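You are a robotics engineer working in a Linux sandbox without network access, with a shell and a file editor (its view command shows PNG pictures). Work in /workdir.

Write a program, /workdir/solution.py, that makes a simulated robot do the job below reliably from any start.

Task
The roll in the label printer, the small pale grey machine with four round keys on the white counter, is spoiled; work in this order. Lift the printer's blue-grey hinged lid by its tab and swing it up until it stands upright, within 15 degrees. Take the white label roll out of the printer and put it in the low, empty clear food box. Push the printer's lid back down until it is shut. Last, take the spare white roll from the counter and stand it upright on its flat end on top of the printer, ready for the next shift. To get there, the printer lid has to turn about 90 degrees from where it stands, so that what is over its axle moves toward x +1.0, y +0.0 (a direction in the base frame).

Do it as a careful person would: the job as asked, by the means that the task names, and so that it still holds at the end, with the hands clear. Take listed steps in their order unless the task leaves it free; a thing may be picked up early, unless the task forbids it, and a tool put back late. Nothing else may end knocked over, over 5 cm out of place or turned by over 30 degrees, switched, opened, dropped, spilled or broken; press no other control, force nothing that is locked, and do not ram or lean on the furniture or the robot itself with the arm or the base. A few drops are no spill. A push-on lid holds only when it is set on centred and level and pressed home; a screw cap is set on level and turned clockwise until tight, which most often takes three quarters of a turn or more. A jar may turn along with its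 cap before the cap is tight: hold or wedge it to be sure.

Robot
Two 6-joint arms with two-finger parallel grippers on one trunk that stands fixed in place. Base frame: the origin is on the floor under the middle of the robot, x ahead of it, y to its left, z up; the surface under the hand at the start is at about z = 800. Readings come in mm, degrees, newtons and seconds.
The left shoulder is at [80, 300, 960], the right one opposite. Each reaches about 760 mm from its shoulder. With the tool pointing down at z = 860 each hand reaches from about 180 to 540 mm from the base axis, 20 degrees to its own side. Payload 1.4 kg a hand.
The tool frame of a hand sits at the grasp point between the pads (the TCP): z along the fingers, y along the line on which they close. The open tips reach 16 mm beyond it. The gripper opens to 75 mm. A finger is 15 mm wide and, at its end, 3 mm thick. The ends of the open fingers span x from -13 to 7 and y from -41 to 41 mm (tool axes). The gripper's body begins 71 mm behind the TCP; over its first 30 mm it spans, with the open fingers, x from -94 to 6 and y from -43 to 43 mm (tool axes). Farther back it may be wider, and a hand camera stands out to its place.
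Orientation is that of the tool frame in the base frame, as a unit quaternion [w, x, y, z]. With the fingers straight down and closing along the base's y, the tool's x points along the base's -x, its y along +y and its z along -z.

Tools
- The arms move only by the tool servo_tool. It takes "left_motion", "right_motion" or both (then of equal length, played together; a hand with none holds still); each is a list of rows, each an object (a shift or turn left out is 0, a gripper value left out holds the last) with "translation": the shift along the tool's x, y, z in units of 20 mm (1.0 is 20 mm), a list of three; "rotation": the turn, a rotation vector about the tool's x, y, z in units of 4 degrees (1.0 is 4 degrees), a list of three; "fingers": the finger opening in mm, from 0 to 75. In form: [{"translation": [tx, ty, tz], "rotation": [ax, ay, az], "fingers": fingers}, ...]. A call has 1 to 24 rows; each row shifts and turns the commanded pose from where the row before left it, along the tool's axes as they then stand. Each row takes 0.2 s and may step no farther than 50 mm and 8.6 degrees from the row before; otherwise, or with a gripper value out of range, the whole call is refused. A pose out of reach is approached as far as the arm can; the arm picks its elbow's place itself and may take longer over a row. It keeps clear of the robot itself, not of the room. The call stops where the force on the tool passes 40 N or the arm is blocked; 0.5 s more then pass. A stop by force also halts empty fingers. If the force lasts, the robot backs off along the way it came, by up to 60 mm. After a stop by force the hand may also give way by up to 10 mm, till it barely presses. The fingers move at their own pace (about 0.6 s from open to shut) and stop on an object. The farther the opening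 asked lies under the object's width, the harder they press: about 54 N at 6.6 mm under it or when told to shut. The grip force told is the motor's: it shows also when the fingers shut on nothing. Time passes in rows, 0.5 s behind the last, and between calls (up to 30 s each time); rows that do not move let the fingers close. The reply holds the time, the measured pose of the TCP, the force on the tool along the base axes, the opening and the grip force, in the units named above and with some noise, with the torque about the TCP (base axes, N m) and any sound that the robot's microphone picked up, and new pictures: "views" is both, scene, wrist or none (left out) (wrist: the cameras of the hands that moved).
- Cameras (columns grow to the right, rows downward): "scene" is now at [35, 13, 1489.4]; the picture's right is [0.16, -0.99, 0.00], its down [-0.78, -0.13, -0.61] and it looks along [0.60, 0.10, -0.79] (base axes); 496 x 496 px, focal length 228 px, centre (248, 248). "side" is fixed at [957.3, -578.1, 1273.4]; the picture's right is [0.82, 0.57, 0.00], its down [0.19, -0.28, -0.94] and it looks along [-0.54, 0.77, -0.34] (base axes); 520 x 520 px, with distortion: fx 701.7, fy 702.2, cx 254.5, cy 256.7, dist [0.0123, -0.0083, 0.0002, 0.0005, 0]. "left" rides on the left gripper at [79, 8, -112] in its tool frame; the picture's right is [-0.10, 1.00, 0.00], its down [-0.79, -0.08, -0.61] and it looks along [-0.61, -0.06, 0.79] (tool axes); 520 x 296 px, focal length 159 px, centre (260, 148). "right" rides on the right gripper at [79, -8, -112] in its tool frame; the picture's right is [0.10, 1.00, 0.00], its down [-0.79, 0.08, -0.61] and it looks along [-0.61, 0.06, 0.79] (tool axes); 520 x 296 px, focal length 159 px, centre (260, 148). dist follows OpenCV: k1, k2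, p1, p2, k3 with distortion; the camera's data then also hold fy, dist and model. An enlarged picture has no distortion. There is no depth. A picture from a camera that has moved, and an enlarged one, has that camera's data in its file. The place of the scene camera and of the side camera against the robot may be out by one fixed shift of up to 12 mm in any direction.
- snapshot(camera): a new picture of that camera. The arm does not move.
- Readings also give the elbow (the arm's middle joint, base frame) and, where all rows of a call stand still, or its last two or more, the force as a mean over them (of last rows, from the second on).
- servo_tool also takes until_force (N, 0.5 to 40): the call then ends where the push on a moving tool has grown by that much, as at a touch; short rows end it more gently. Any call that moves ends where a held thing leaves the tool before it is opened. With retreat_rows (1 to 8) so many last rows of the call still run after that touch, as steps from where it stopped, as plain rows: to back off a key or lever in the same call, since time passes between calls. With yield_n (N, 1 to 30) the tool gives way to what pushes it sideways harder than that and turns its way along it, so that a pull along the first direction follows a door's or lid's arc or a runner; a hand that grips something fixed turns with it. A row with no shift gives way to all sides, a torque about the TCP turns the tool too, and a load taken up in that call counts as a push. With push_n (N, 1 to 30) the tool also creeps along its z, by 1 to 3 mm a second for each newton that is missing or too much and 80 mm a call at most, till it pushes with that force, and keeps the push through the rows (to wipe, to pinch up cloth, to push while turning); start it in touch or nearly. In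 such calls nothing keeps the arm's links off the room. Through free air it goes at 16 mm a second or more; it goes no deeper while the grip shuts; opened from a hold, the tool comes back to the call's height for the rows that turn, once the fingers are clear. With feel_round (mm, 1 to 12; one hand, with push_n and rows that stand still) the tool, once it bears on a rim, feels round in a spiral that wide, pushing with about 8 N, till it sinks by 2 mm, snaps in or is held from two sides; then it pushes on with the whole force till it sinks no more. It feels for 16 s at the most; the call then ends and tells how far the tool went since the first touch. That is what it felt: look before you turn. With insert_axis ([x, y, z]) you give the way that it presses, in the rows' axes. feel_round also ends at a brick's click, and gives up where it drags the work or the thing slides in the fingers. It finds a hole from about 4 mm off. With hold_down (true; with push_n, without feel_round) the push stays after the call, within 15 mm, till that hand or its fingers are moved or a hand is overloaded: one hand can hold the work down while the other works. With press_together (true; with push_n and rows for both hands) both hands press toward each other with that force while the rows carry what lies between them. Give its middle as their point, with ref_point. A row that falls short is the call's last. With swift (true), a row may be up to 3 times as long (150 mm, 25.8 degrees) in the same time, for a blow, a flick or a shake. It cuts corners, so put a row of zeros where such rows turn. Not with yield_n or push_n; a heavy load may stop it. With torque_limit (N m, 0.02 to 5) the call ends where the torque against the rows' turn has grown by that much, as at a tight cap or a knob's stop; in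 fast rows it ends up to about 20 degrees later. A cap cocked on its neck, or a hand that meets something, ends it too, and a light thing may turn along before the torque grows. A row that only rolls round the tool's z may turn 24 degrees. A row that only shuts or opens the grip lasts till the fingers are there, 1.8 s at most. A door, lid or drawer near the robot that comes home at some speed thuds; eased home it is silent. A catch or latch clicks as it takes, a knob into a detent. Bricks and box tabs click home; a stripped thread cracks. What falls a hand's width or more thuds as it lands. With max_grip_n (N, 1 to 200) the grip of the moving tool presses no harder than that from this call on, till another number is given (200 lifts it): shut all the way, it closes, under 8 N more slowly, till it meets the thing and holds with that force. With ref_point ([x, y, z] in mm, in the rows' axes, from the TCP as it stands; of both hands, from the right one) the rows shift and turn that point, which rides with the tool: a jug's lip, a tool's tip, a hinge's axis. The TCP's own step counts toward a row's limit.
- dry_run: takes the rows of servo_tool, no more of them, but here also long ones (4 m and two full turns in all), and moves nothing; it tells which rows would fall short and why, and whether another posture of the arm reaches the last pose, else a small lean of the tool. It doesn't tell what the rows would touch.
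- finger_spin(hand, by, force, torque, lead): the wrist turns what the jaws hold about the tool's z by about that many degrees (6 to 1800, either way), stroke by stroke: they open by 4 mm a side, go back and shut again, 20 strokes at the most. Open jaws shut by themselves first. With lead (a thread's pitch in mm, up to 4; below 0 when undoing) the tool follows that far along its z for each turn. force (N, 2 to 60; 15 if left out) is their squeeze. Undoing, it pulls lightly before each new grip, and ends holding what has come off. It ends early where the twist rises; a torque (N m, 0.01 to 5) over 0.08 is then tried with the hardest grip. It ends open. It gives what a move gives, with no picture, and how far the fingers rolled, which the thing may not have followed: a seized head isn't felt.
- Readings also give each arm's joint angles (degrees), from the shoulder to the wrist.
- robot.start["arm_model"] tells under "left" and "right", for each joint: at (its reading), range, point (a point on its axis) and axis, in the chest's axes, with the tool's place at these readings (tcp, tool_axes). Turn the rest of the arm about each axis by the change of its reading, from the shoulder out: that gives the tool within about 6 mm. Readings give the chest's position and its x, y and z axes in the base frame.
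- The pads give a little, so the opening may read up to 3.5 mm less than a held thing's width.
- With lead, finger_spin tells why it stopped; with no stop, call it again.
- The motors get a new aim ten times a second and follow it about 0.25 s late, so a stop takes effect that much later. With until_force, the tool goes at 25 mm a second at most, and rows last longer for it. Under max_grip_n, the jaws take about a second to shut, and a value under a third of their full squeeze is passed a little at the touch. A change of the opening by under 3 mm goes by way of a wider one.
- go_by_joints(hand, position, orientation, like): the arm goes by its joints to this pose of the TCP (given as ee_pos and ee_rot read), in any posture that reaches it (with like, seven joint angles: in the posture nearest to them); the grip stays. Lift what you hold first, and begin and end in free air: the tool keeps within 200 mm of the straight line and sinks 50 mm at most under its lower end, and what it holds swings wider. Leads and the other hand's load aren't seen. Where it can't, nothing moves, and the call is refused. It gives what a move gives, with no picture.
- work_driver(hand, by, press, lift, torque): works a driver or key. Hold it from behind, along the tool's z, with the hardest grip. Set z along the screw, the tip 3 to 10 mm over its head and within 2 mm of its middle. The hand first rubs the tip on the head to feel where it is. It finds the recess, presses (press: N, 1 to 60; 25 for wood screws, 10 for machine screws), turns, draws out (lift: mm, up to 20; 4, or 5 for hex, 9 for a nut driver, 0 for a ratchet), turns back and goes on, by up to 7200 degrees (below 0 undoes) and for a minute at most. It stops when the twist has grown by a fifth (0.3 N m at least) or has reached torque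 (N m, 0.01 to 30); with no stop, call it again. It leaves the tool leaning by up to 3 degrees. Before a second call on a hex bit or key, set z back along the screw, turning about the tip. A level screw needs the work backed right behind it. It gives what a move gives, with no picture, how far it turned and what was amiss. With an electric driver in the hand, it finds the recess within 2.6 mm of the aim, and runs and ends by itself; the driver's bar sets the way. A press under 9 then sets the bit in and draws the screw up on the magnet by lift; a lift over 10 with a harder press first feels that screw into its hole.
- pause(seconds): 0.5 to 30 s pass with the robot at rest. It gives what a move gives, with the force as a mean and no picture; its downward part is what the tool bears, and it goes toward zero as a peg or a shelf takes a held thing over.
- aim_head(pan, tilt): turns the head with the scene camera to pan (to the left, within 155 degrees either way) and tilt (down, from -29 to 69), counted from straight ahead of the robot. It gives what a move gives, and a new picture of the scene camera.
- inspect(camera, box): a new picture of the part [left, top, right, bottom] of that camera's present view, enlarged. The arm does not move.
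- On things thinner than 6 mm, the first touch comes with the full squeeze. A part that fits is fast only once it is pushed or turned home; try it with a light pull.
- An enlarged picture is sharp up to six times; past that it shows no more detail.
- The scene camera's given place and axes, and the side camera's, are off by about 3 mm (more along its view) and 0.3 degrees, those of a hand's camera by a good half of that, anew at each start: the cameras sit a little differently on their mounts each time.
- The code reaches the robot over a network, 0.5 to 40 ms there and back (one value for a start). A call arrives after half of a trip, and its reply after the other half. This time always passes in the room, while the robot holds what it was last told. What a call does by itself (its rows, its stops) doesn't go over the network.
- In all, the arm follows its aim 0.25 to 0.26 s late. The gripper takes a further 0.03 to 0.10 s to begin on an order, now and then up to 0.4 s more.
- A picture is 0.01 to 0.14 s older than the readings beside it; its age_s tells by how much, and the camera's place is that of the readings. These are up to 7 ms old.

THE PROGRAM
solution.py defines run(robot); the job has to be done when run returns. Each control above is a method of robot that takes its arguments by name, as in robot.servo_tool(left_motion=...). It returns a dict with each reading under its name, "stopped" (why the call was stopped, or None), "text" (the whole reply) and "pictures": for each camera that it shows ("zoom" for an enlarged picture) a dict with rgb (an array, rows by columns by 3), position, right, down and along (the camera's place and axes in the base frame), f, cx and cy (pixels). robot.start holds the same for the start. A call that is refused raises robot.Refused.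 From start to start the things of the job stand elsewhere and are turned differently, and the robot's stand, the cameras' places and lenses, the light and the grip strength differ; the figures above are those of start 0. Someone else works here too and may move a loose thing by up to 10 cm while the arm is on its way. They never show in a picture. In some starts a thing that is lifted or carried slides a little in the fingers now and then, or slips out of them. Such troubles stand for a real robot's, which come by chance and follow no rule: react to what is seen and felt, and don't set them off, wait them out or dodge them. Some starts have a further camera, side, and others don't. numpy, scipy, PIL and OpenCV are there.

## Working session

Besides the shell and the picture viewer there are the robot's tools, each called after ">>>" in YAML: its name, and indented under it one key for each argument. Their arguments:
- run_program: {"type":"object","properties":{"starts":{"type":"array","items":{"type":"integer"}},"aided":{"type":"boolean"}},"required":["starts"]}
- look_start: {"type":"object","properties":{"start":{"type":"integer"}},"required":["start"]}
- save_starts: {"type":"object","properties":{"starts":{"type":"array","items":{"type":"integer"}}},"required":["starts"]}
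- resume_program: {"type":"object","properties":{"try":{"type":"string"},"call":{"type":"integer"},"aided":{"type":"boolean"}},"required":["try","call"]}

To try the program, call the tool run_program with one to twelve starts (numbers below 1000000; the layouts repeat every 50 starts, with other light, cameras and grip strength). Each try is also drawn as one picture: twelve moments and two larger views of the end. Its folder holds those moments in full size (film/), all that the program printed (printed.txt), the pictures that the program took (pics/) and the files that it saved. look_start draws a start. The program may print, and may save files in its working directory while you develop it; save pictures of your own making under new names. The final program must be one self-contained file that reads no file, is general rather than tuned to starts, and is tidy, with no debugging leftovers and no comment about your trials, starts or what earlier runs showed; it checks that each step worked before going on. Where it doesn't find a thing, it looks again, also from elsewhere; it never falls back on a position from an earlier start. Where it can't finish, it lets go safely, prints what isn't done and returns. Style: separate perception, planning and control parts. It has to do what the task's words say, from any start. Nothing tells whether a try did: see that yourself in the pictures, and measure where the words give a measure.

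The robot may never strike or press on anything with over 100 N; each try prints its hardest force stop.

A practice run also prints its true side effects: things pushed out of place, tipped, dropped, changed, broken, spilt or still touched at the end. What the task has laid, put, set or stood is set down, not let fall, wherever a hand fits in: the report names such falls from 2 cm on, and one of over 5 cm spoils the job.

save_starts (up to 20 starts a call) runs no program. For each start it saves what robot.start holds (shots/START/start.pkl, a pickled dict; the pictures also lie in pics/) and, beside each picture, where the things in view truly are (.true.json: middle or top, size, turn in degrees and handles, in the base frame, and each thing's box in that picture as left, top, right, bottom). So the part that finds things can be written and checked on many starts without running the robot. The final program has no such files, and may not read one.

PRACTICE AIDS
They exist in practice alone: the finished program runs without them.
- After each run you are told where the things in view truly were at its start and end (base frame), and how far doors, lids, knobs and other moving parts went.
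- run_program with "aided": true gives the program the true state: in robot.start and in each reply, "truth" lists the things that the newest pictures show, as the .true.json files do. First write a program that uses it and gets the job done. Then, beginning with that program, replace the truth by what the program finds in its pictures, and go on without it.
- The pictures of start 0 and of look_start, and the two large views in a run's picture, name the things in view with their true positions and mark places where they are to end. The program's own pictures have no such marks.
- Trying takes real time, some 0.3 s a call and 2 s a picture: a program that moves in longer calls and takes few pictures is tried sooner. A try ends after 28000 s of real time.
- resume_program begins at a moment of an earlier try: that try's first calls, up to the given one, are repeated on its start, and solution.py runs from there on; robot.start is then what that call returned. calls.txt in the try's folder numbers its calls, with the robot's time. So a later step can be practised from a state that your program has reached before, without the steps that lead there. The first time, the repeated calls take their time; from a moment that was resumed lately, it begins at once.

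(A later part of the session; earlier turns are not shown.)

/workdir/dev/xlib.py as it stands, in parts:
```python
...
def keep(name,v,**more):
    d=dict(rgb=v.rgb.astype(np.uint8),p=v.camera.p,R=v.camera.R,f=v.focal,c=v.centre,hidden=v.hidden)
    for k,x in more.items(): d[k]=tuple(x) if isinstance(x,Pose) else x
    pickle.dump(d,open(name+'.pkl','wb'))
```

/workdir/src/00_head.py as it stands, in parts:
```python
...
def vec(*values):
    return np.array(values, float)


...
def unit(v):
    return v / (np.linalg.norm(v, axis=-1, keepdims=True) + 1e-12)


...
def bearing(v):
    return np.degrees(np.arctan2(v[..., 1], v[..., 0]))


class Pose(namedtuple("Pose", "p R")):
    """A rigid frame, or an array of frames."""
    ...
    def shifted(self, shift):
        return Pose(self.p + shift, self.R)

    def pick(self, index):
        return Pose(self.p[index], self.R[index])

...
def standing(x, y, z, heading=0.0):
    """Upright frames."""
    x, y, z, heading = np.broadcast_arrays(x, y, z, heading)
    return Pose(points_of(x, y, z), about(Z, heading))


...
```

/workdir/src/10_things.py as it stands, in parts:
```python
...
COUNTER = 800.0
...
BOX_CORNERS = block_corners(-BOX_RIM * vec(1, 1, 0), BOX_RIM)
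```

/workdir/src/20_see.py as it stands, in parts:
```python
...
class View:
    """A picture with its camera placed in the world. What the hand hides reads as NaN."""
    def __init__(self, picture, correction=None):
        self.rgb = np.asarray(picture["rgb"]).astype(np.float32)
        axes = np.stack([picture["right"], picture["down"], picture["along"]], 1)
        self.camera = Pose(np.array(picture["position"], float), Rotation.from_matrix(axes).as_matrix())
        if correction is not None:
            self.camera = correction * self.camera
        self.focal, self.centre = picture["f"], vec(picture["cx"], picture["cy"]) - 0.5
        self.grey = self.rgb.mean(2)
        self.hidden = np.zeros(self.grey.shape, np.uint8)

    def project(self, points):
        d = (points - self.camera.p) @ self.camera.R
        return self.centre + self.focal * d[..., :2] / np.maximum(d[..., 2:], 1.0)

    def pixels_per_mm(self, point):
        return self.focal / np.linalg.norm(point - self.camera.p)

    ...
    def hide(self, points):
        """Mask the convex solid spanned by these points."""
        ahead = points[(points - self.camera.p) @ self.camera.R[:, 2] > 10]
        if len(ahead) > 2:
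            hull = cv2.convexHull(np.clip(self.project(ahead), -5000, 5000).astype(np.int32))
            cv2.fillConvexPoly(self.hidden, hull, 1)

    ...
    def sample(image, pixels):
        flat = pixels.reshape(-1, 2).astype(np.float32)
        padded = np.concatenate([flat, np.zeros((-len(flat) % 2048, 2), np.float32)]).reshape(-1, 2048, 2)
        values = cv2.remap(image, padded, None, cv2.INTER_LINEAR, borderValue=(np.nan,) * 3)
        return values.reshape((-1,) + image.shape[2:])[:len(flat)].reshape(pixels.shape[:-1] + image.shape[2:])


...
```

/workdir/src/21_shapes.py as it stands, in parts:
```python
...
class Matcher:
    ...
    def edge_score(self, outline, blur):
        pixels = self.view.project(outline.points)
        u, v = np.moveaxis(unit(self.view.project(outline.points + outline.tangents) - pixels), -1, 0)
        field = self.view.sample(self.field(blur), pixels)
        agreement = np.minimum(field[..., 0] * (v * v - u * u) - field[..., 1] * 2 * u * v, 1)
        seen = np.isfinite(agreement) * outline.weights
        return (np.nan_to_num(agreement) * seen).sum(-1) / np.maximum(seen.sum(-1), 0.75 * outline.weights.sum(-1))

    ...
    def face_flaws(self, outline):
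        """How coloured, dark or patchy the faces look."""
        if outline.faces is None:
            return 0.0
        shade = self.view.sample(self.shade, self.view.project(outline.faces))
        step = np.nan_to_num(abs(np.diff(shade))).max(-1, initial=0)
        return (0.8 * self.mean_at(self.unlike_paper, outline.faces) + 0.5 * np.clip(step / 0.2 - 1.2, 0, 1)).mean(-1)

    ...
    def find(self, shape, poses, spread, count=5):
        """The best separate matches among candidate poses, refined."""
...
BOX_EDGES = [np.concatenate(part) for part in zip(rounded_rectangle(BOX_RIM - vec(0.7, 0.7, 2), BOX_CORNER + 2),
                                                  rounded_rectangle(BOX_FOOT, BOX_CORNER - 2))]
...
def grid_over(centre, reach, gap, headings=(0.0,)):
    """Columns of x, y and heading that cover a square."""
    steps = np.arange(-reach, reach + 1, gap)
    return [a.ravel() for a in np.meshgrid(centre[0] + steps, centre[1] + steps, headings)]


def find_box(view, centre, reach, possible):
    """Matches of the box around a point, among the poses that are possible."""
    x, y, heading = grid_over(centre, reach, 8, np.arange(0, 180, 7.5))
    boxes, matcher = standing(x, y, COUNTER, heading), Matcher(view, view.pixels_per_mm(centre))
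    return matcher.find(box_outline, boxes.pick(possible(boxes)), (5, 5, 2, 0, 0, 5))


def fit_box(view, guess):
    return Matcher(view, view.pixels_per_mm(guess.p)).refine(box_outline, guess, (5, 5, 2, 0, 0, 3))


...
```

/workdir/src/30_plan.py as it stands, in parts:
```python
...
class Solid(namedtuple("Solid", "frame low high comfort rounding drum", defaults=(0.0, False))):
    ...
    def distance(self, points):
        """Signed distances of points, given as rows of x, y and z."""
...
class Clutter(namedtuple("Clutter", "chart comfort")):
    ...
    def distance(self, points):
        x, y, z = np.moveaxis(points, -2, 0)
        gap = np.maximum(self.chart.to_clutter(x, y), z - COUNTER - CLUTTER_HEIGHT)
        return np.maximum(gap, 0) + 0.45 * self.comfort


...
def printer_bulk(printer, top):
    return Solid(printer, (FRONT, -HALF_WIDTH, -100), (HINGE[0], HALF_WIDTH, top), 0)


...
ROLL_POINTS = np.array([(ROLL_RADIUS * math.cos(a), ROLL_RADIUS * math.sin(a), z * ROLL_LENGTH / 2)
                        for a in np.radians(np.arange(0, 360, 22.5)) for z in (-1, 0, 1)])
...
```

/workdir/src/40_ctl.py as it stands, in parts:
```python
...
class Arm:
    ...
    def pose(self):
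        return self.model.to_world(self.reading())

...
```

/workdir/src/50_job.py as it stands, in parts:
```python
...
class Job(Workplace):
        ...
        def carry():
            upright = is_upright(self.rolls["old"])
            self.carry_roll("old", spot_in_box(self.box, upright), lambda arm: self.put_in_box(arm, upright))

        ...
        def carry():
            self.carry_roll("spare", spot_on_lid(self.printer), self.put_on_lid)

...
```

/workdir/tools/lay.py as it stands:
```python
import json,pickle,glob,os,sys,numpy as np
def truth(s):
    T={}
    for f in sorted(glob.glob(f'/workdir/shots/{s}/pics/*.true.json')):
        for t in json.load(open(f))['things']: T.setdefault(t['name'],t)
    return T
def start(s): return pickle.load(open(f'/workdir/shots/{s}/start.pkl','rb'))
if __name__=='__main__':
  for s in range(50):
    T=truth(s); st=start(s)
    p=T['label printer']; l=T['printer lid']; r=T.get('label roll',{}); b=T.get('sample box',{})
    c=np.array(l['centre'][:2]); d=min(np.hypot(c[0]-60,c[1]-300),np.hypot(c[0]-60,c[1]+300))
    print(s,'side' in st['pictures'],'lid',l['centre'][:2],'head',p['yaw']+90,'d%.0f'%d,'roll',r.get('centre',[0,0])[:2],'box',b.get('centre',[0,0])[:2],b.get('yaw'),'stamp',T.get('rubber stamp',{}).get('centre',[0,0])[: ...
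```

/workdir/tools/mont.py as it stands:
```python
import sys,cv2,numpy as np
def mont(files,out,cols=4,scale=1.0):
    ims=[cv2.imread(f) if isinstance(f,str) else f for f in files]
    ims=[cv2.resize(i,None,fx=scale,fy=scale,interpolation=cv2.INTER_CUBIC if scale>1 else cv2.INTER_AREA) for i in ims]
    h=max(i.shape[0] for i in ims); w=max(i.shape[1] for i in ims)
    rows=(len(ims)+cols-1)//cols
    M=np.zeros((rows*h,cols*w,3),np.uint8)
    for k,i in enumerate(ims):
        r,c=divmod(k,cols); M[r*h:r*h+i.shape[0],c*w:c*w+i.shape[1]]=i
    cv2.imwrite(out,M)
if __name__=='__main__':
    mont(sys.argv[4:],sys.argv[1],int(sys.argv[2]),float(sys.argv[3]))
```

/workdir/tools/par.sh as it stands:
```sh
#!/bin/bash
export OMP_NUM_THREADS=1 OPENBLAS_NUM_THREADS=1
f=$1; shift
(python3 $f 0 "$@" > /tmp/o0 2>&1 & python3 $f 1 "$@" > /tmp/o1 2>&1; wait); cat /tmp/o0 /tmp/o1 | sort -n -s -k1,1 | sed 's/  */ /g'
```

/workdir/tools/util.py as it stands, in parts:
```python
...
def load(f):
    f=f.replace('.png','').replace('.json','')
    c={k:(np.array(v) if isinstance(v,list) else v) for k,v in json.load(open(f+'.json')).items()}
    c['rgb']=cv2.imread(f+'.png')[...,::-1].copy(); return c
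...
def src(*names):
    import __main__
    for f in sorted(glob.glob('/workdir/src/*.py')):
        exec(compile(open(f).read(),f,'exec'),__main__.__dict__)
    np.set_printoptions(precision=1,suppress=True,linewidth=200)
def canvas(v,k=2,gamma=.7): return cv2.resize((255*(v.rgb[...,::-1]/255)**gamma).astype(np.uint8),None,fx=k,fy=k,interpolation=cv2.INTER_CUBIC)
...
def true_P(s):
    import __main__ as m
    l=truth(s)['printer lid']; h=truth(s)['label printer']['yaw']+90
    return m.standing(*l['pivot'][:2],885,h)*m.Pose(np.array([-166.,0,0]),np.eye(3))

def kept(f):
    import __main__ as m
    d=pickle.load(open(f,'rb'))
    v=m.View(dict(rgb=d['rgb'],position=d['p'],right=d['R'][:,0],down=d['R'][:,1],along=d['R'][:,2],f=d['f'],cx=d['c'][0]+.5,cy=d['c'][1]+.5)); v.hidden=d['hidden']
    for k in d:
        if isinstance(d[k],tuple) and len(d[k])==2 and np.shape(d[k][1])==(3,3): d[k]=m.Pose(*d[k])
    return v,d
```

View /workdir/view/a.png

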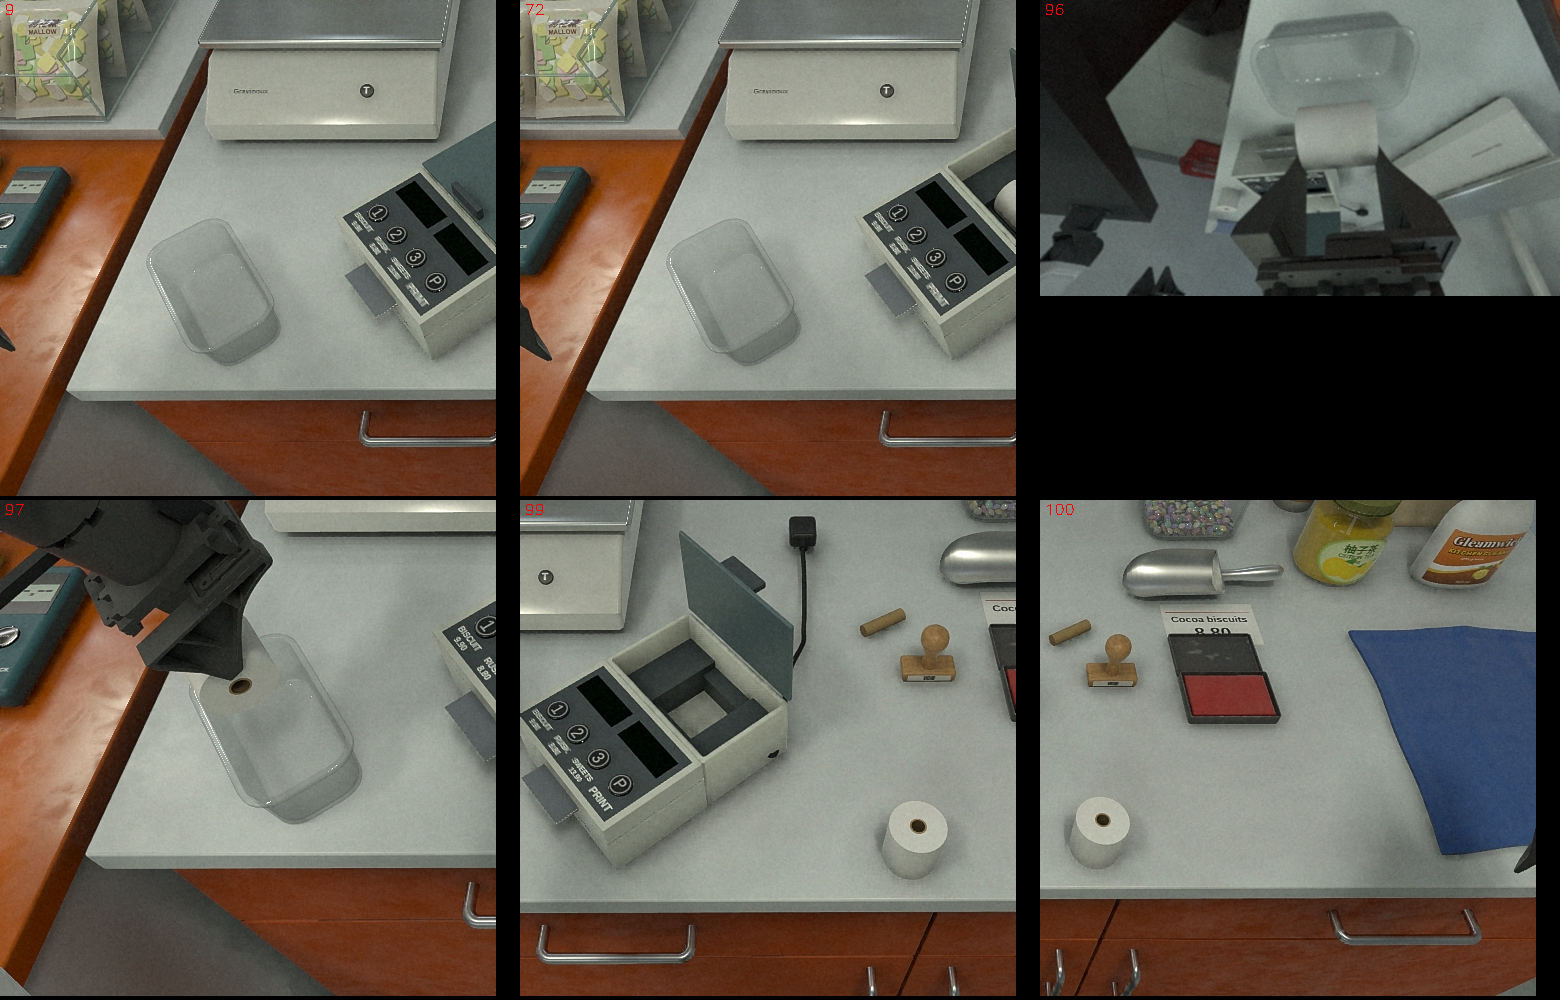

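```bash
cd /workdir; cat > /tmp/t.py <<'E'
exec(open('/workdir/tools/util.py').read()); src()
box=standing(415,377,800,-142)
for n in (9,72,96,97,98,102,103,107,108):
    v=View(load(f'runs/026_start1029/pics/{n:03d}_zoom'))
    ms=find_box(v,box.p,110,lambda b:np.ones(len(b.p),bool))
    print(n,v.camera.p,[(m.pose.p.round().tolist(),round(bearing(m.pose.R[:,0])),round(m.score,2)) for m in ms[:3]], round(fit_box(v,box).score,2))
E
python3 /tmp/t.py 2>&1 | sed 's/np.float64//g;s/np.float32//g'; grep -h -A2 "fit_box" runs/01[89]*/log.txt runs/02*/log.txt | grep -E "fit_box" | sed -E 's/.* (-?[0-9]\.[0-9]+)\).*/\1/' | sort -n | tr '\n' ' '
```

```text
9 [  36.5    0.1 1490.1] [([421.0, 382.0, 803.0], 38, (0.49)), ([382.0, 438.0, 800.0], 0, (0.42)), ([382.0, 459.0, 800.0], 1, (0.41))] 0.5
72 [  36.5    0.1 1490.1] [([421.0, 382.0, 802.0], 39, (0.49)), ([382.0, 440.0, 800.0], 0, (0.42)), ([382.0, 461.0, 800.0], 0, (0.41))] 0.5
96 [ 354.8  474.2 1040. ] [([418.0, 379.0, 802.0], 35, (0.36)), ([495.0, 285.0, 800.0], 26, (0.34)), ([448.0, 304.0, 800.0], 113, (0.33))] 0.36
97 [  36.5    0.1 1490.1] [([382.0, 441.0, 799.0], 0, (0.46)), ([382.0, 459.0, 801.0], -1, (0.45)), ([420.0, 385.0, 800.0], 40, (0.42))] 0.46
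98 [  36.5    0.1 1490.1] [([382.0, 438.0, 800.0], 0, (0.47)), ([382.0, 460.0, 799.0], 0, (0.46)), ([421.0, 388.0, 798.0], 39, (0.42))] 0.43
102 [  28.8   34.8 1490.1] [([382.0, 464.0, 800.0], 1, (0.44)), ([382.0, 445.0, 799.0], 1, (0.44)), ([422.0, 383.0, 801.0], 38, (0.4))] 0.41
103 [  28.8   34.8 1490.1] [([382.0, 445.0, 799.0], 0, (0.49)), ([381.0, 464.0, 801.0], 0, (0.46)), ([425.0, 384.0, 797.0], 38, (0.45))] 0.44
107 [  28.8  -34.7 1490.1] [([420.0, 384.0, 802.0], 39, (0.45)), ([381.0, 435.0, 800.0], 0, (0.44)), ([346.0, 399.0, 799.0], 90, (0.37))] 0.47
108 [  28.8  -34.7 1490.1] [([419.0, 384.0, 802.0], 39, (0.46)), ([380.0, 434.0, 800.0], -1, (0.46)), ([345.0, 398.0, 799.0], 90, (0.42))] 0.44
0.41 0.42 0.45 0.49 0.50 0.50 0.52 0.54 0.55 0.55 0.58 0.59 0.60 0.60 0.61 0.62 0.63 0.64 0.65 0.66 0.66 0.66 0.66 0.67 0.67 0.69 0.69 0.69 0.70 0.70 0.70 0.71 0.71 0.72 0.72 0.72 0.73 0.74 0.74 0.74 0.74 0.75 0.76 0.77 0.79 0.80 0.80 0.80 0.80 0.80 0.83 0.85 0.86 0.89 0.91 
```

```bash
cd /workdir; ls tools; ls runs/026_start1029 runs/025_start349 | grep -v "^v[0-9]" | tr '\n' ' '; ls runs | wc -l; cat tools/t_box*.py | head -60; cat tools/lay.py
```

```text
bites.py
lay.py
lg.sh
margins.py
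mock.py
mont.py
par.sh
show.py
show2.py
showp.py
summ.py
t_bay.py
t_cord.py
t_dis.py
t_hbox.py
t_held.py
t_match.py
t_panel.py
t_settle.py
t_tumble.py
t_wedge.py
t_wedge2.py
util.py
runs/025_start349: calls.txt film film.png friction.pkl log.txt pics printed.txt solution.py  runs/026_start1029: calls.txt film film.png pics printed.txt solution.py 115
import json,pickle,glob,os,sys,numpy as np
def truth(s):
    T={}
    for f in sorted(glob.glob(f'/workdir/shots/{s}/pics/*.true.json')):
        for t in json.load(open(f))['things']: T.setdefault(t['name'],t)
    return T
def start(s): return pickle.load(open(f'/workdir/shots/{s}/start.pkl','rb'))
if __name__=='__main__':
  for s in range(50):
    T=truth(s); st=start(s)
    p=T['label printer']; l=T['printer lid']; r=T.get('label roll',{}); b=T.get('sample box',{})
    c=np.array(l['centre'][:2]); d=min(np.hypot(c[0]-60,c[1]-300),np.hypot(c[0]-60,c[1]+300))
    print(s,'side' in st['pictures'],'lid',l['centre'][:2],'head',p['yaw']+90,'d%.0f'%d,'roll',r.get('centre',[0,0])[:2],'box',b.get('centre',[0,0])[:2],b.get('yaw'),'stamp',T.get('rubber stamp',{}).get('centre',[0,0])[:2],p['size'],p['foot_top_z'][0])cat: 'tools/t_box*.py': No such file or directory
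```

```bash
cd /workdir; cat > tools/boxset.py <<'E'
# dataset of views of the box: (name, kind, view dict, true box)
exec(open('/workdir/tools/util.py').read()); src()
import re
out=[]
for run in sorted(glob.glob('runs/*_start*')):
    lay=int(run.split('start')[1])%50; name=run[5:].replace('start','')
    if os.path.exists(run+'/log.txt') and glob.glob(run+'/v*.pkl'):
        L=open(run+'/log.txt').read(); box=None; seen=set(); heads=0
        for l in L.split('\n'):
            m=re.match(r' *(\d+) +TRUE sample box \[\(\[([-\d]+), ([-\d]+), \d+\], ([-\d]+)',l)
            if m: box=standing(float(m[2]),float(m[3]),800,float(m[4]))
            m=re.match(r' *(\d+) +(find_box \d+|fit_box)',l)
            if m and box is not None and m[1] not in seen and os.path.exists(f'{run}/v{int(m[1]):03d}.pkl'):
                seen.add(m[1]); v,d=kept(f'{run}/v{int(m[1]):03d}.pkl'); px=v.project(box.carry(BOX_CORNERS))
                if not ((px>0)&(px<v.grey.shape[::-1])).all(): continue
                kind='hand' if 'tool' in d else 'head'
                if kind=='head':
                    heads+=1
                    if heads>3: continue
                elif d.get('held'): v.hide((d['tool']*d['held']).carry(1.15*ROLL_POINTS))
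                out.append((f'{name}:{m[1]}',kind,dict(rgb=v.rgb.astype(np.uint8),p=v.camera.p,R=v.camera.R,f=v.focal,c=v.centre,hidden=v.hidden),tuple(box),tuple(d['P']) if 'P' in d else None))
    elif name.startswith('026'):
        b=truth(lay)['sample box']; box=standing(*b['centre'][:2],800,b['yaw'])
        for n in (9,)+((72,96,97,98,102,107) if lay==29 else ()):
            v=View(load(f'{run}/pics/{n:03d}_zoom'))
            if n==96: cv2.fillConvexPoly(v.hidden,np.array([(252,100),(345,96),(425,240),(425,296),(185,296),(190,230)]),1)
            out.append((f'{name}:{n}','hand' if n==96 else 'head',dict(rgb=v.rgb.astype(np.uint8),p=v.camera.p,R=v.camera.R,f=v.focal,c=v.centre,hidden=v.hidden),tuple(box),tuple(true_P(lay))))
pickle.dump(out,open('/tmp/boxset.pkl','wb')); print(len(out),sum(o[1]=='hand' for o in out),len({o[0].split(':')[0].split('_')[1] for o in out}))
E
python3 tools/boxset.py
cat > tools/t_box.py <<'E'
exec(open('/workdir/tools/util.py').read()); src()
if os.path.exists('/tmp/variant.py'): exec(open('/tmp/variant.py').read())
part=int(sys.argv[1]); D=pickle.load(open('/tmp/boxset.pkl','rb')); res=[]
seen=set(); keep=[]
for o in D:
    key=(o[0].split(':')[0].split('_')[1],o[1])
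    if key not in seen or '1029' in o[0] or len(sys.argv)>3: keep.append(o)
    seen.add(key)
for name,kind,d,box,P in keep[part::2]:
    v=View(dict(rgb=d['rgb'],position=d['p'],right=d['R'][:,0],down=d['R'][:,1],along=d['R'][:,2],f=d['f'],cx=d['c'][0]+.5,cy=d['c'][1]+.5)); v.hidden=d['hidden']; box=Pose(*box); P=Pose(*P)
    ms=find_box(v,box.p+vec(13,-21,0),110 if kind=='hand' else 150,lambda b:printer_bulk(P,-5).distance((b.p+50*Z).T)>36)
    good=lambda m:np.linalg.norm((m.pose.p-box.p)[:2])<19 and abs(m.pose.R[:,0]@box.R[:,0])>0.99
    t=max([m for m in ms if good(m)],key=lambda m:m.score,default=None); f=max([m for m in ms if not good(m)],key=lambda m:m.score)
    res.append((name,kind,t.score if t else 0,f.score,(t.pose.p-box.p) if t else None,f.pose.p-box.p))
pickle.dump(res,open(f'/tmp/res_{sys.argv[2]}_{part}.pkl','wb'))
E
cat > tools/r_box.py <<'E'
import pickle,sys,numpy as np
np.set_printoptions(precision=2,suppress=True,linewidth=200)
R=sum((pickle.load(open(f'/tmp/res_{sys.argv[1]}_{p}.pkl','rb')) for p in (0,1)),[])
for kind in ('head','hand'):
    r=[x for x in R if x[1]==kind]; t=np.array([x[2] for x in r]); f=np.array([x[3] for x in r])
    print(kind,len(r),'true',np.percentile(t,[0,3,10,25,50,90]),'false',np.percentile(f,[10,50,75,90,97,100]))
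    for x in sorted(r,key=lambda x:x[2]-x[3])[:int(sys.argv[2]) if len(sys.argv)>2 else 7]: print('  ',x[0],'%.2f %.2f'%x[2:4],x[5].round())
E
rm -f /tmp/variant.py; time tools/par.sh tools/t_box.py base; python3 tools/r_box.py base 10
```

```text
291 18 82
head 87 true [0.4  0.46 0.59 0.64 0.73 0.86] false [0.36 0.46 0.5  0.56 0.58 0.65]
   026_1029:98 0.43 0.47 [-33.  61.   0.]
   026_1029:102 0.40 0.44 [-33.  87.   0.]
   026_1029:107 0.46 0.47 [-33.  80.  -3.]
   026_1029:97 0.45 0.46 [-33.  64.  -1.]
   025_349:8 0.63 0.58 [ 136. -114.   -1.]
   017_49:8 0.61 0.56 [ 136. -117.   -1.]
   022_202:8 0.61 0.56 [-36.  -3.  -3.]
   026_1029:72 0.49 0.42 [-33.  63.  -1.]
   026_1029:9 0.49 0.42 [-33.  61.  -0.]
   021_135:8 0.67 0.58 [159. -56.  -2.]
hand 18 true [0.44 0.5  0.65 0.71 0.76 0.87] false [0.45 0.5  0.54 0.58 0.6  0.62]
   026_1029:96 0.44 0.40 [126.  47.   1.]
   015_7:72 0.55 0.49 [-91.  35.   3.]
   021_139:94 0.78 0.62 [ 23. -13.  -0.]
   021_130:90 0.75 0.55 [ 34. -20.   0.]
   024_209:105 0.76 0.55 [-1. 49. -1.]
   025_332:119 0.71 0.50 [-57.  43.   2.]
   013_9:60 0.69 0.46 [-7. 56.  2.]
   013_3:92 0.71 0.46 [-48.  -0.  -1.]
   024_202:123 0.71 0.45 [-23. -34.  -0.]
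   025_315:119 0.77 0.51 [-23. -38.   1.]
real	0m39.746s
user	1m13.333s
sys	0m4.644s
```

```bash
cd /workdir; cat > /tmp/t.py <<'E'
exec(open('/workdir/tools/util.py').read()); src()
D={o[0]:o for o in pickle.load(open('/tmp/boxset.pkl','rb'))}
R=sum((pickle.load(open(f'/tmp/res_base_{p}.pkl','rb')) for p in (0,1)),[])
R=[r for r in sorted(R,key=lambda r:r[2]) if '1029' not in r[0] or r[0].endswith((':9',':96'))]
ims=[]
for r in R[:13]+R[-2:]:
    name,kind,d,box,P=D[r[0]]; box=Pose(*box).shifted(r[4])
    v=View(dict(rgb=d['rgb'],position=d['p'],right=d['R'][:,0],down=d['R'][:,1],along=d['R'][:,2],f=d['f'],cx=d['c'][0]+.5,cy=d['c'][1]+.5))
    px=v.project(box.carry(BOX_CORNERS)); c=(px.min(0)+px.max(0))/2; h=np.ptp(px,axis=0).max()/2+8
    g=cv2.getRectSubPix(v.grey,(int(2*h),int(2*h)),tuple(map(float,c))); m=np.median(g)
    im=cv2.cvtColor(cv2.resize(np.clip(128+(g/m-1)*450,0,255).astype(np.uint8),(310,310),interpolation=cv2.INTER_CUBIC),cv2.COLOR_GRAY2BGR)
    for p in v.project(box.carry(BOX_EDGES[0])): cv2.circle(im,tuple(np.round((p-c+int(2*h)/2)*310/int(2*h)).astype(int)),1,(0,0,255),-1)
    cv2.putText(im,f'{name} {r[2]:.2f}',(3,13),0,.45,(0,160,0)); ims.append(im)
cv2.imwrite('view/a.png',np.vstack([np.hstack(ims[i:i+5]) for i in range(0,15,5)]))
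E
python3 /tmp/t.py
```

```text
(no output)
```

View /workdir/view/a.png

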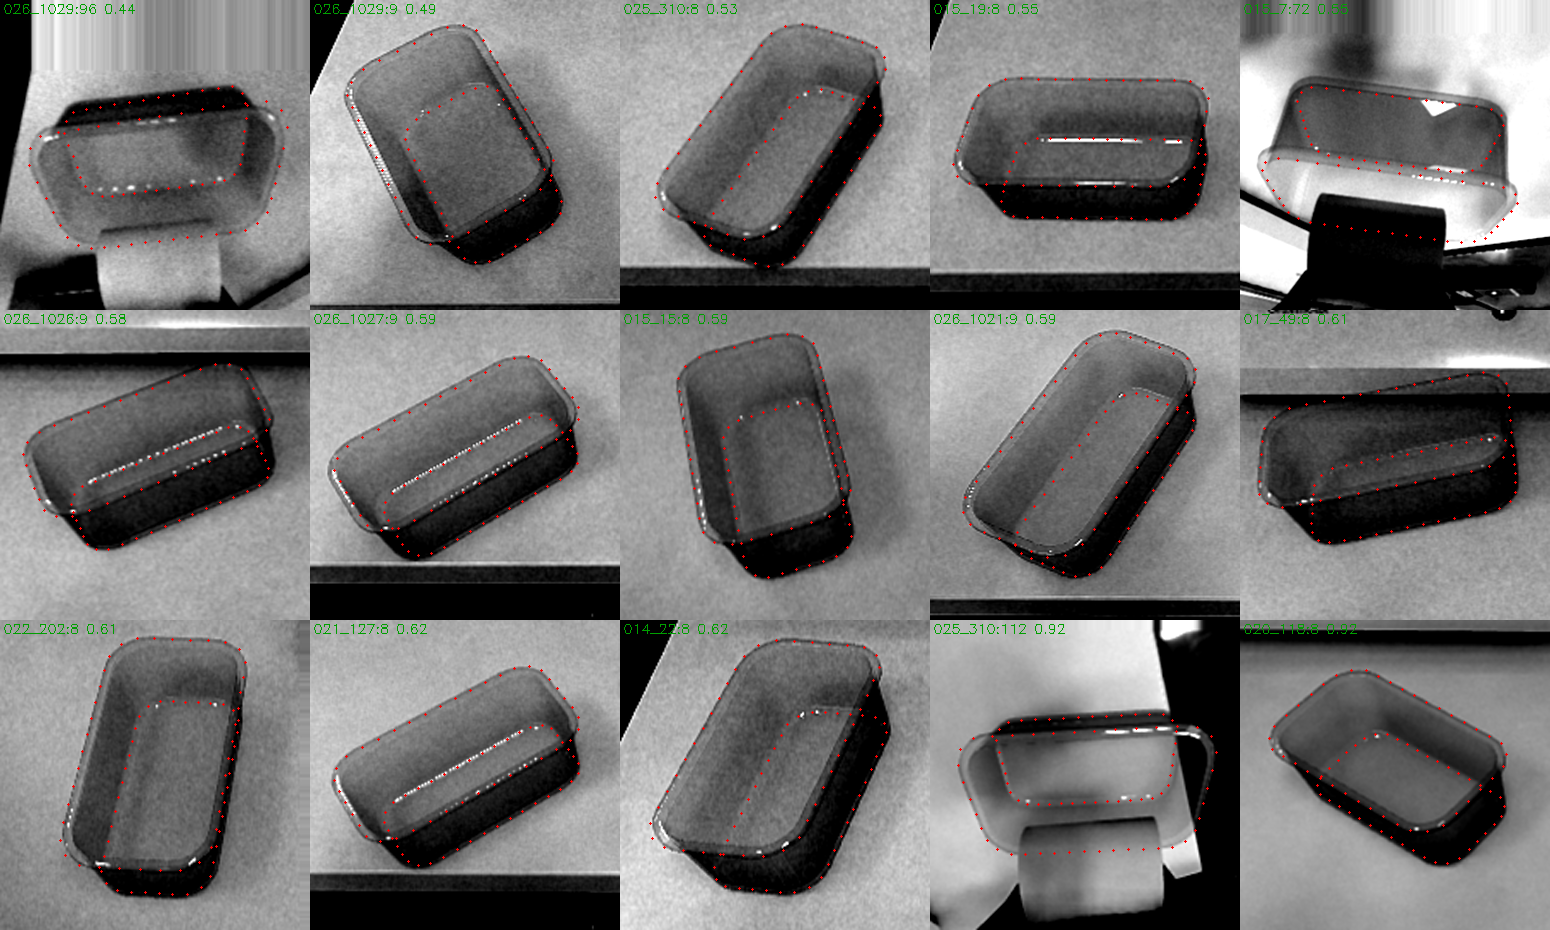

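```bash
cd /workdir; cat > /tmp/variant.py <<'E'
import os
A=dict(w=0.5,sat=0.04,top=0.35,d0=1.5,d1=1.3,near=0.5); A.update(eval(os.environ.get('V','{}')))
class BoxMatcher(Matcher):
    def score(self, shape, poses, blur):
        scores=[]
        for part in np.array_split(np.arange(len(poses.p)), len(poses.p) // 3000 + 1):
            boxes=poses.pick(part); eye=self.view.camera.p
            outline = shape(boxes, eye)
            normals = BOX_EDGES[1] @ np.swapaxes(boxes.R, 1, 2)
            facing_eye=(unit(eye-outline.points)*normals).sum(-1)
            rim=BOX_EDGES[0][:,2]>30
            sign=np.where(rim,np.where(facing_eye>0.2,-A['near'],1.0),np.clip((facing_eye-0.1)/0.1,0,1))
            d=(A['d0']+A['d1']*blur)*normals
            step=self.view.sample(self.shade,self.view.project(outline.points-d))-self.view.sample(self.shade,self.view.project(outline.points+d))
            agree=np.clip(step/A['sat'],-1,1)*np.clip(1-(abs(step)-A['top'])/0.2,0,1)
            w=abs(sign)*np.isfinite(step)
            s=(np.nan_to_num(agree)*sign).sum(-1)/np.maximum(w.sum(-1),0.75*abs(sign).sum(-1))
            scores.append((1-A['w'])*self.edge_score(outline, blur)+A['w']*s - self.face_flaws(outline))
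        return np.concatenate(scores)
def find_box(view, centre, reach, possible):
    x, y, heading = grid_over(centre, reach, 8, np.arange(0, 180, 7.5))
    boxes, matcher = standing(x, y, COUNTER, heading), BoxMatcher(view, view.pixels_per_mm(centre))
    return matcher.find(box_outline, boxes.pick(possible(boxes)), (5, 5, 2, 0, 0, 5))
E
for v in "{}" "{'w':1}" "{'near':0}" "{'sat':0.06}" "{'top':0.25}"; do echo "== $v"; V=$v tools/par.sh tools/t_box.py a; python3 tools/r_box.py a 3; done
```

```text
== {}
head 87 true [0.45 0.56 0.67 0.74 0.81 0.89] false [0.35 0.44 0.49 0.52 0.57 0.81]
   026_1022:9 0.45 0.81 [18.  8.  4.]
   020_112:8 0.59 0.48 [153. -38.  -3.]
   026_1026:9 0.60 0.48 [154. -22.   0.]
hand 18 true [0.63 0.66 0.68 0.72 0.81 0.86] false [0.42 0.47 0.5  0.52 0.53 0.53]
   013_3:92 0.69 0.50 [ 1. 41.  0.]
   015_7:72 0.63 0.43 [-2. 58.  0.]
   020_102:91 0.68 0.46 [ 37. -28.   1.]
== {'w':1}
head 87 true [0.58 0.72 0.78 0.9  0.95 0.97] false [0.48 0.56 0.61 0.66 0.8  0.96]
   026_1022:9 0.78 0.95 [19. 10.  3.]
   020_112:8 0.58 0.61 [143. -40.  -0.]
   026_1020:9 0.95 0.96 [12. 17. -1.]
hand 18 true [0.   0.   0.39 0.72 0.89 0.96] false [0.51 0.61 0.63 0.66 0.72 0.76]
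   024_209:105 0.00 0.62 [ 25. -29.   0.]
   021_130:90 0.00 0.59 [-4. 14. -2.]
   015_7:72 0.56 0.64 [ 47. -18.  -3.]
== {'near':0}
head 87 true [0.57 0.58 0.69 0.77 0.84 0.92] false [0.38 0.45 0.48 0.52 0.56 0.63]
   020_112:8 0.58 0.47 [153. -41.  -3.]
   021_135:8 0.63 0.51 [158. -70.  -1.]
   026_1026:9 0.59 0.44 [155. -21.   0.]
hand 18 true [0.6  0.63 0.68 0.71 0.82 0.87] false [0.43 0.47 0.5  0.51 0.53 0.55]
   020_102:91 0.60 0.45 [ 37. -28.   1.]
   013_3:92 0.69 0.51 [ 0. 41.  0.]
   015_7:72 0.66 0.47 [ 46. -21.  -4.]
== {'sat':0.06}
head 87 true [0.44 0.55 0.66 0.73 0.8  0.88] false [0.34 0.43 0.48 0.51 0.57 0.8 ]
   026_1022:9 0.44 0.80 [18.  8.  4.]
   020_112:8 0.57 0.45 [153. -37.  -3.]
   026_1026:9 0.59 0.47 [154. -22.   0.]
hand 18 true [0.62 0.64 0.67 0.71 0.8  0.85] false [0.41 0.48 0.49 0.53 0.55 0.58]
   013_3:92 0.68 0.48 [ 0. 41.  0.]
   021_130:90 0.79 0.58 [-19.  -0.   3.]
   015_7:72 0.62 0.40 [-2. 57.  1.]
== {'top':0.25}
head 87 true [0.45 0.56 0.66 0.74 0.81 0.89] false [0.35 0.44 0.49 0.52 0.59 0.8 ]
   026_1022:9 0.45 0.80 [18.  9.  3.]
   020_112:8 0.59 0.48 [153. -38.  -3.]
   017_49:8 0.65 0.52 [ 135. -116.   -1.]
hand 18 true [0.58 0.62 0.66 0.69 0.78 0.85] false [0.43 0.47 0.49 0.52 0.55 0.57]
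   013_3:92 0.66 0.49 [-0. 41.  1.]
   015_7:72 0.58 0.42 [-3. 58.  0.]
   024_202:123 0.66 0.45 [ 35. -37.  -1.]
```

```bash
cd /workdir; python3 - <<'E'
s=open('tools/t_box.py').read()
s=s.replace("<19 and","<23 and").replace("f=max([m for m in ms if not good(m)],key=lambda m:m.score)","""f=find_box(v,box.p+vec(13,-21,0),110 if kind=='hand' else 180,lambda b:(printer_bulk(P,-5).distance((b.p+50*Z).T)>36)&(np.linalg.norm(b.p-box.p,axis=1)>95))[0]""")
open('tools/t_box.py','w').write(s)
E
for v in "{'w':0}" "{}" "{'near':0}" "{'near':0.5,'top':0.2,'w':0.6}" "{'near':1,'d0':1,'d1':1.5}"; do echo "== $v"; V=$v tools/par.sh tools/t_box.py a; python3 tools/r_box.py a 3; done
```

```text
== {'w':0}
head 87 true [0.4  0.46 0.59 0.64 0.73 0.86] false [0.33 0.44 0.51 0.57 0.63 0.65]
   026_1029:102 0.40 0.44 [-33.  87.   0.]
   026_1026:9 0.58 0.54 [199. -35.   1.]
   025_349:8 0.63 0.58 [ 136. -114.   -1.]
hand 18 true [0.44 0.5  0.65 0.71 0.76 0.87] false [0.3  0.37 0.4  0.45 0.48 0.49]
   026_1029:96 0.44 0.40 [126.  47.   1.]
   015_7:72 0.55 0.49 [-91.  35.   3.]
   015_1:120 0.82 0.47 [-27.  81.  -2.]
== {}
head 87 true [0.54 0.58 0.67 0.74 0.81 0.89] false [0.26 0.31 0.47 0.52 0.54 0.57]
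   026_1026:9 0.60 0.52 [187. -58.   1.]
   020_112:8 0.59 0.48 [153. -38.  -3.]
   021_135:8 0.64 0.49 [157. -67.  -1.]
hand 18 true [0.63 0.66 0.68 0.72 0.81 0.86] false [0.24 0.29 0.31 0.33 0.35 0.35]
   015_7:72 0.63 0.30 [-97.  48.  -1.]
   026_1029:96 0.68 0.29 [106.  64.  -1.]
   020_102:91 0.68 0.28 [ 90. -63.  -2.]
== {'near':0}
head 87 true [0.57 0.58 0.69 0.77 0.84 0.92] false [0.25 0.31 0.46 0.49 0.52 0.58]
   026_1026:9 0.59 0.50 [188. -58.   1.]
   020_112:8 0.58 0.47 [153. -41.  -3.]
   021_135:8 0.63 0.51 [159. -69.  -2.]
hand 18 true [0.6  0.63 0.68 0.71 0.82 0.87] false [0.25 0.29 0.33 0.36 0.37 0.37]
   015_7:72 0.66 0.34 [-64.  89.  -3.]
   020_102:91 0.60 0.27 [ 85. -67.   0.]
   013_3:92 0.69 0.27 [-60. -92.   2.]
== {'near':0.5,'top':0.2,'w':0.6}
head 87 true [0.56 0.58 0.67 0.77 0.83 0.89] false [0.25 0.31 0.48 0.51 0.54 0.57]
   020_112:8 0.59 0.50 [153. -38.  -3.]
   021_135:8 0.63 0.51 [158. -67.  -2.]
   026_1026:9 0.60 0.47 [188. -56.  -1.]
hand 18 true [0.51 0.54 0.59 0.72 0.78 0.84] false [0.23 0.3  0.32 0.33 0.36 0.38]
   024_202:123 0.51 0.28 [ 94. -68.   1.]
   020_102:91 0.57 0.32 [ 89. -62.   0.]
   015_7:72 0.60 0.30 [ 41. -78.   1.]
== {'near':1,'d0':1,'d1':1.5}
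Still running in the background as job /tmp/bash_jobs.1000/08eb64b20a16 (pid 9879).
```

```bash
cd /workdir; sleep 20; cat /tmp/bash_jobs.1000/08eb64b20a16/stdout | tail -9; cat > /tmp/t.py <<'E'
exec(open('/workdir/tools/util.py').read()); src(); exec(open('/tmp/variant.py').read())
D={o[0]:o for o in pickle.load(open('/tmp/boxset.pkl','rb'))}
ims=[]
for n in ('026_1026:9','020_112:8','021_135:8'):
    name,kind,d,box,P=D[n]; box=Pose(*box); P=Pose(*P)
    v=View(dict(rgb=d['rgb'],position=d['p'],right=d['R'][:,0],down=d['R'][:,1],along=d['R'][:,2],f=d['f'],cx=d['c'][0]+.5,cy=d['c'][1]+.5))
    im=canvas(v,1,1)
    for m,c in ((find_box(v,box.p,180,lambda b:(printer_bulk(P,-5).distance((b.p+50*Z).T)>36)&(np.linalg.norm(b.p-box.p,axis=1)>95))[0],(0,0,255)),(fit_box(v,box),(0,160,0))):
        for p in v.project(m.pose.carry(BOX_EDGES[0])): cv2.circle(im,tuple(np.round(p).astype(int)),1,c,-1)
    ims.append(im)
cv2.imwrite('view/a.png',np.hstack(ims))
E
python3 /tmp/t.py
```

```text
== {'near':1,'d0':1,'d1':1.5}
head 87 true [0.52 0.56 0.65 0.73 0.79 0.87] false [0.28 0.33 0.48 0.55 0.57 0.61]
   026_1026:9 0.61 0.54 [187. -58.   2.]
   020_112:8 0.57 0.48 [153. -38.  -3.]
   017_49:8 0.64 0.55 [ 134. -117.    1.]
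hand 18 true [0.46 0.54 0.65 0.7  0.8  0.84] false [0.23 0.29 0.31 0.32 0.34 0.35]
   024_209:105 0.46 0.24 [ 91. -49.   0.]
   015_7:72 0.62 0.30 [-97.  46.  -1.]
   013_3:92 0.66 0.26 [94. 92.  1.]
```

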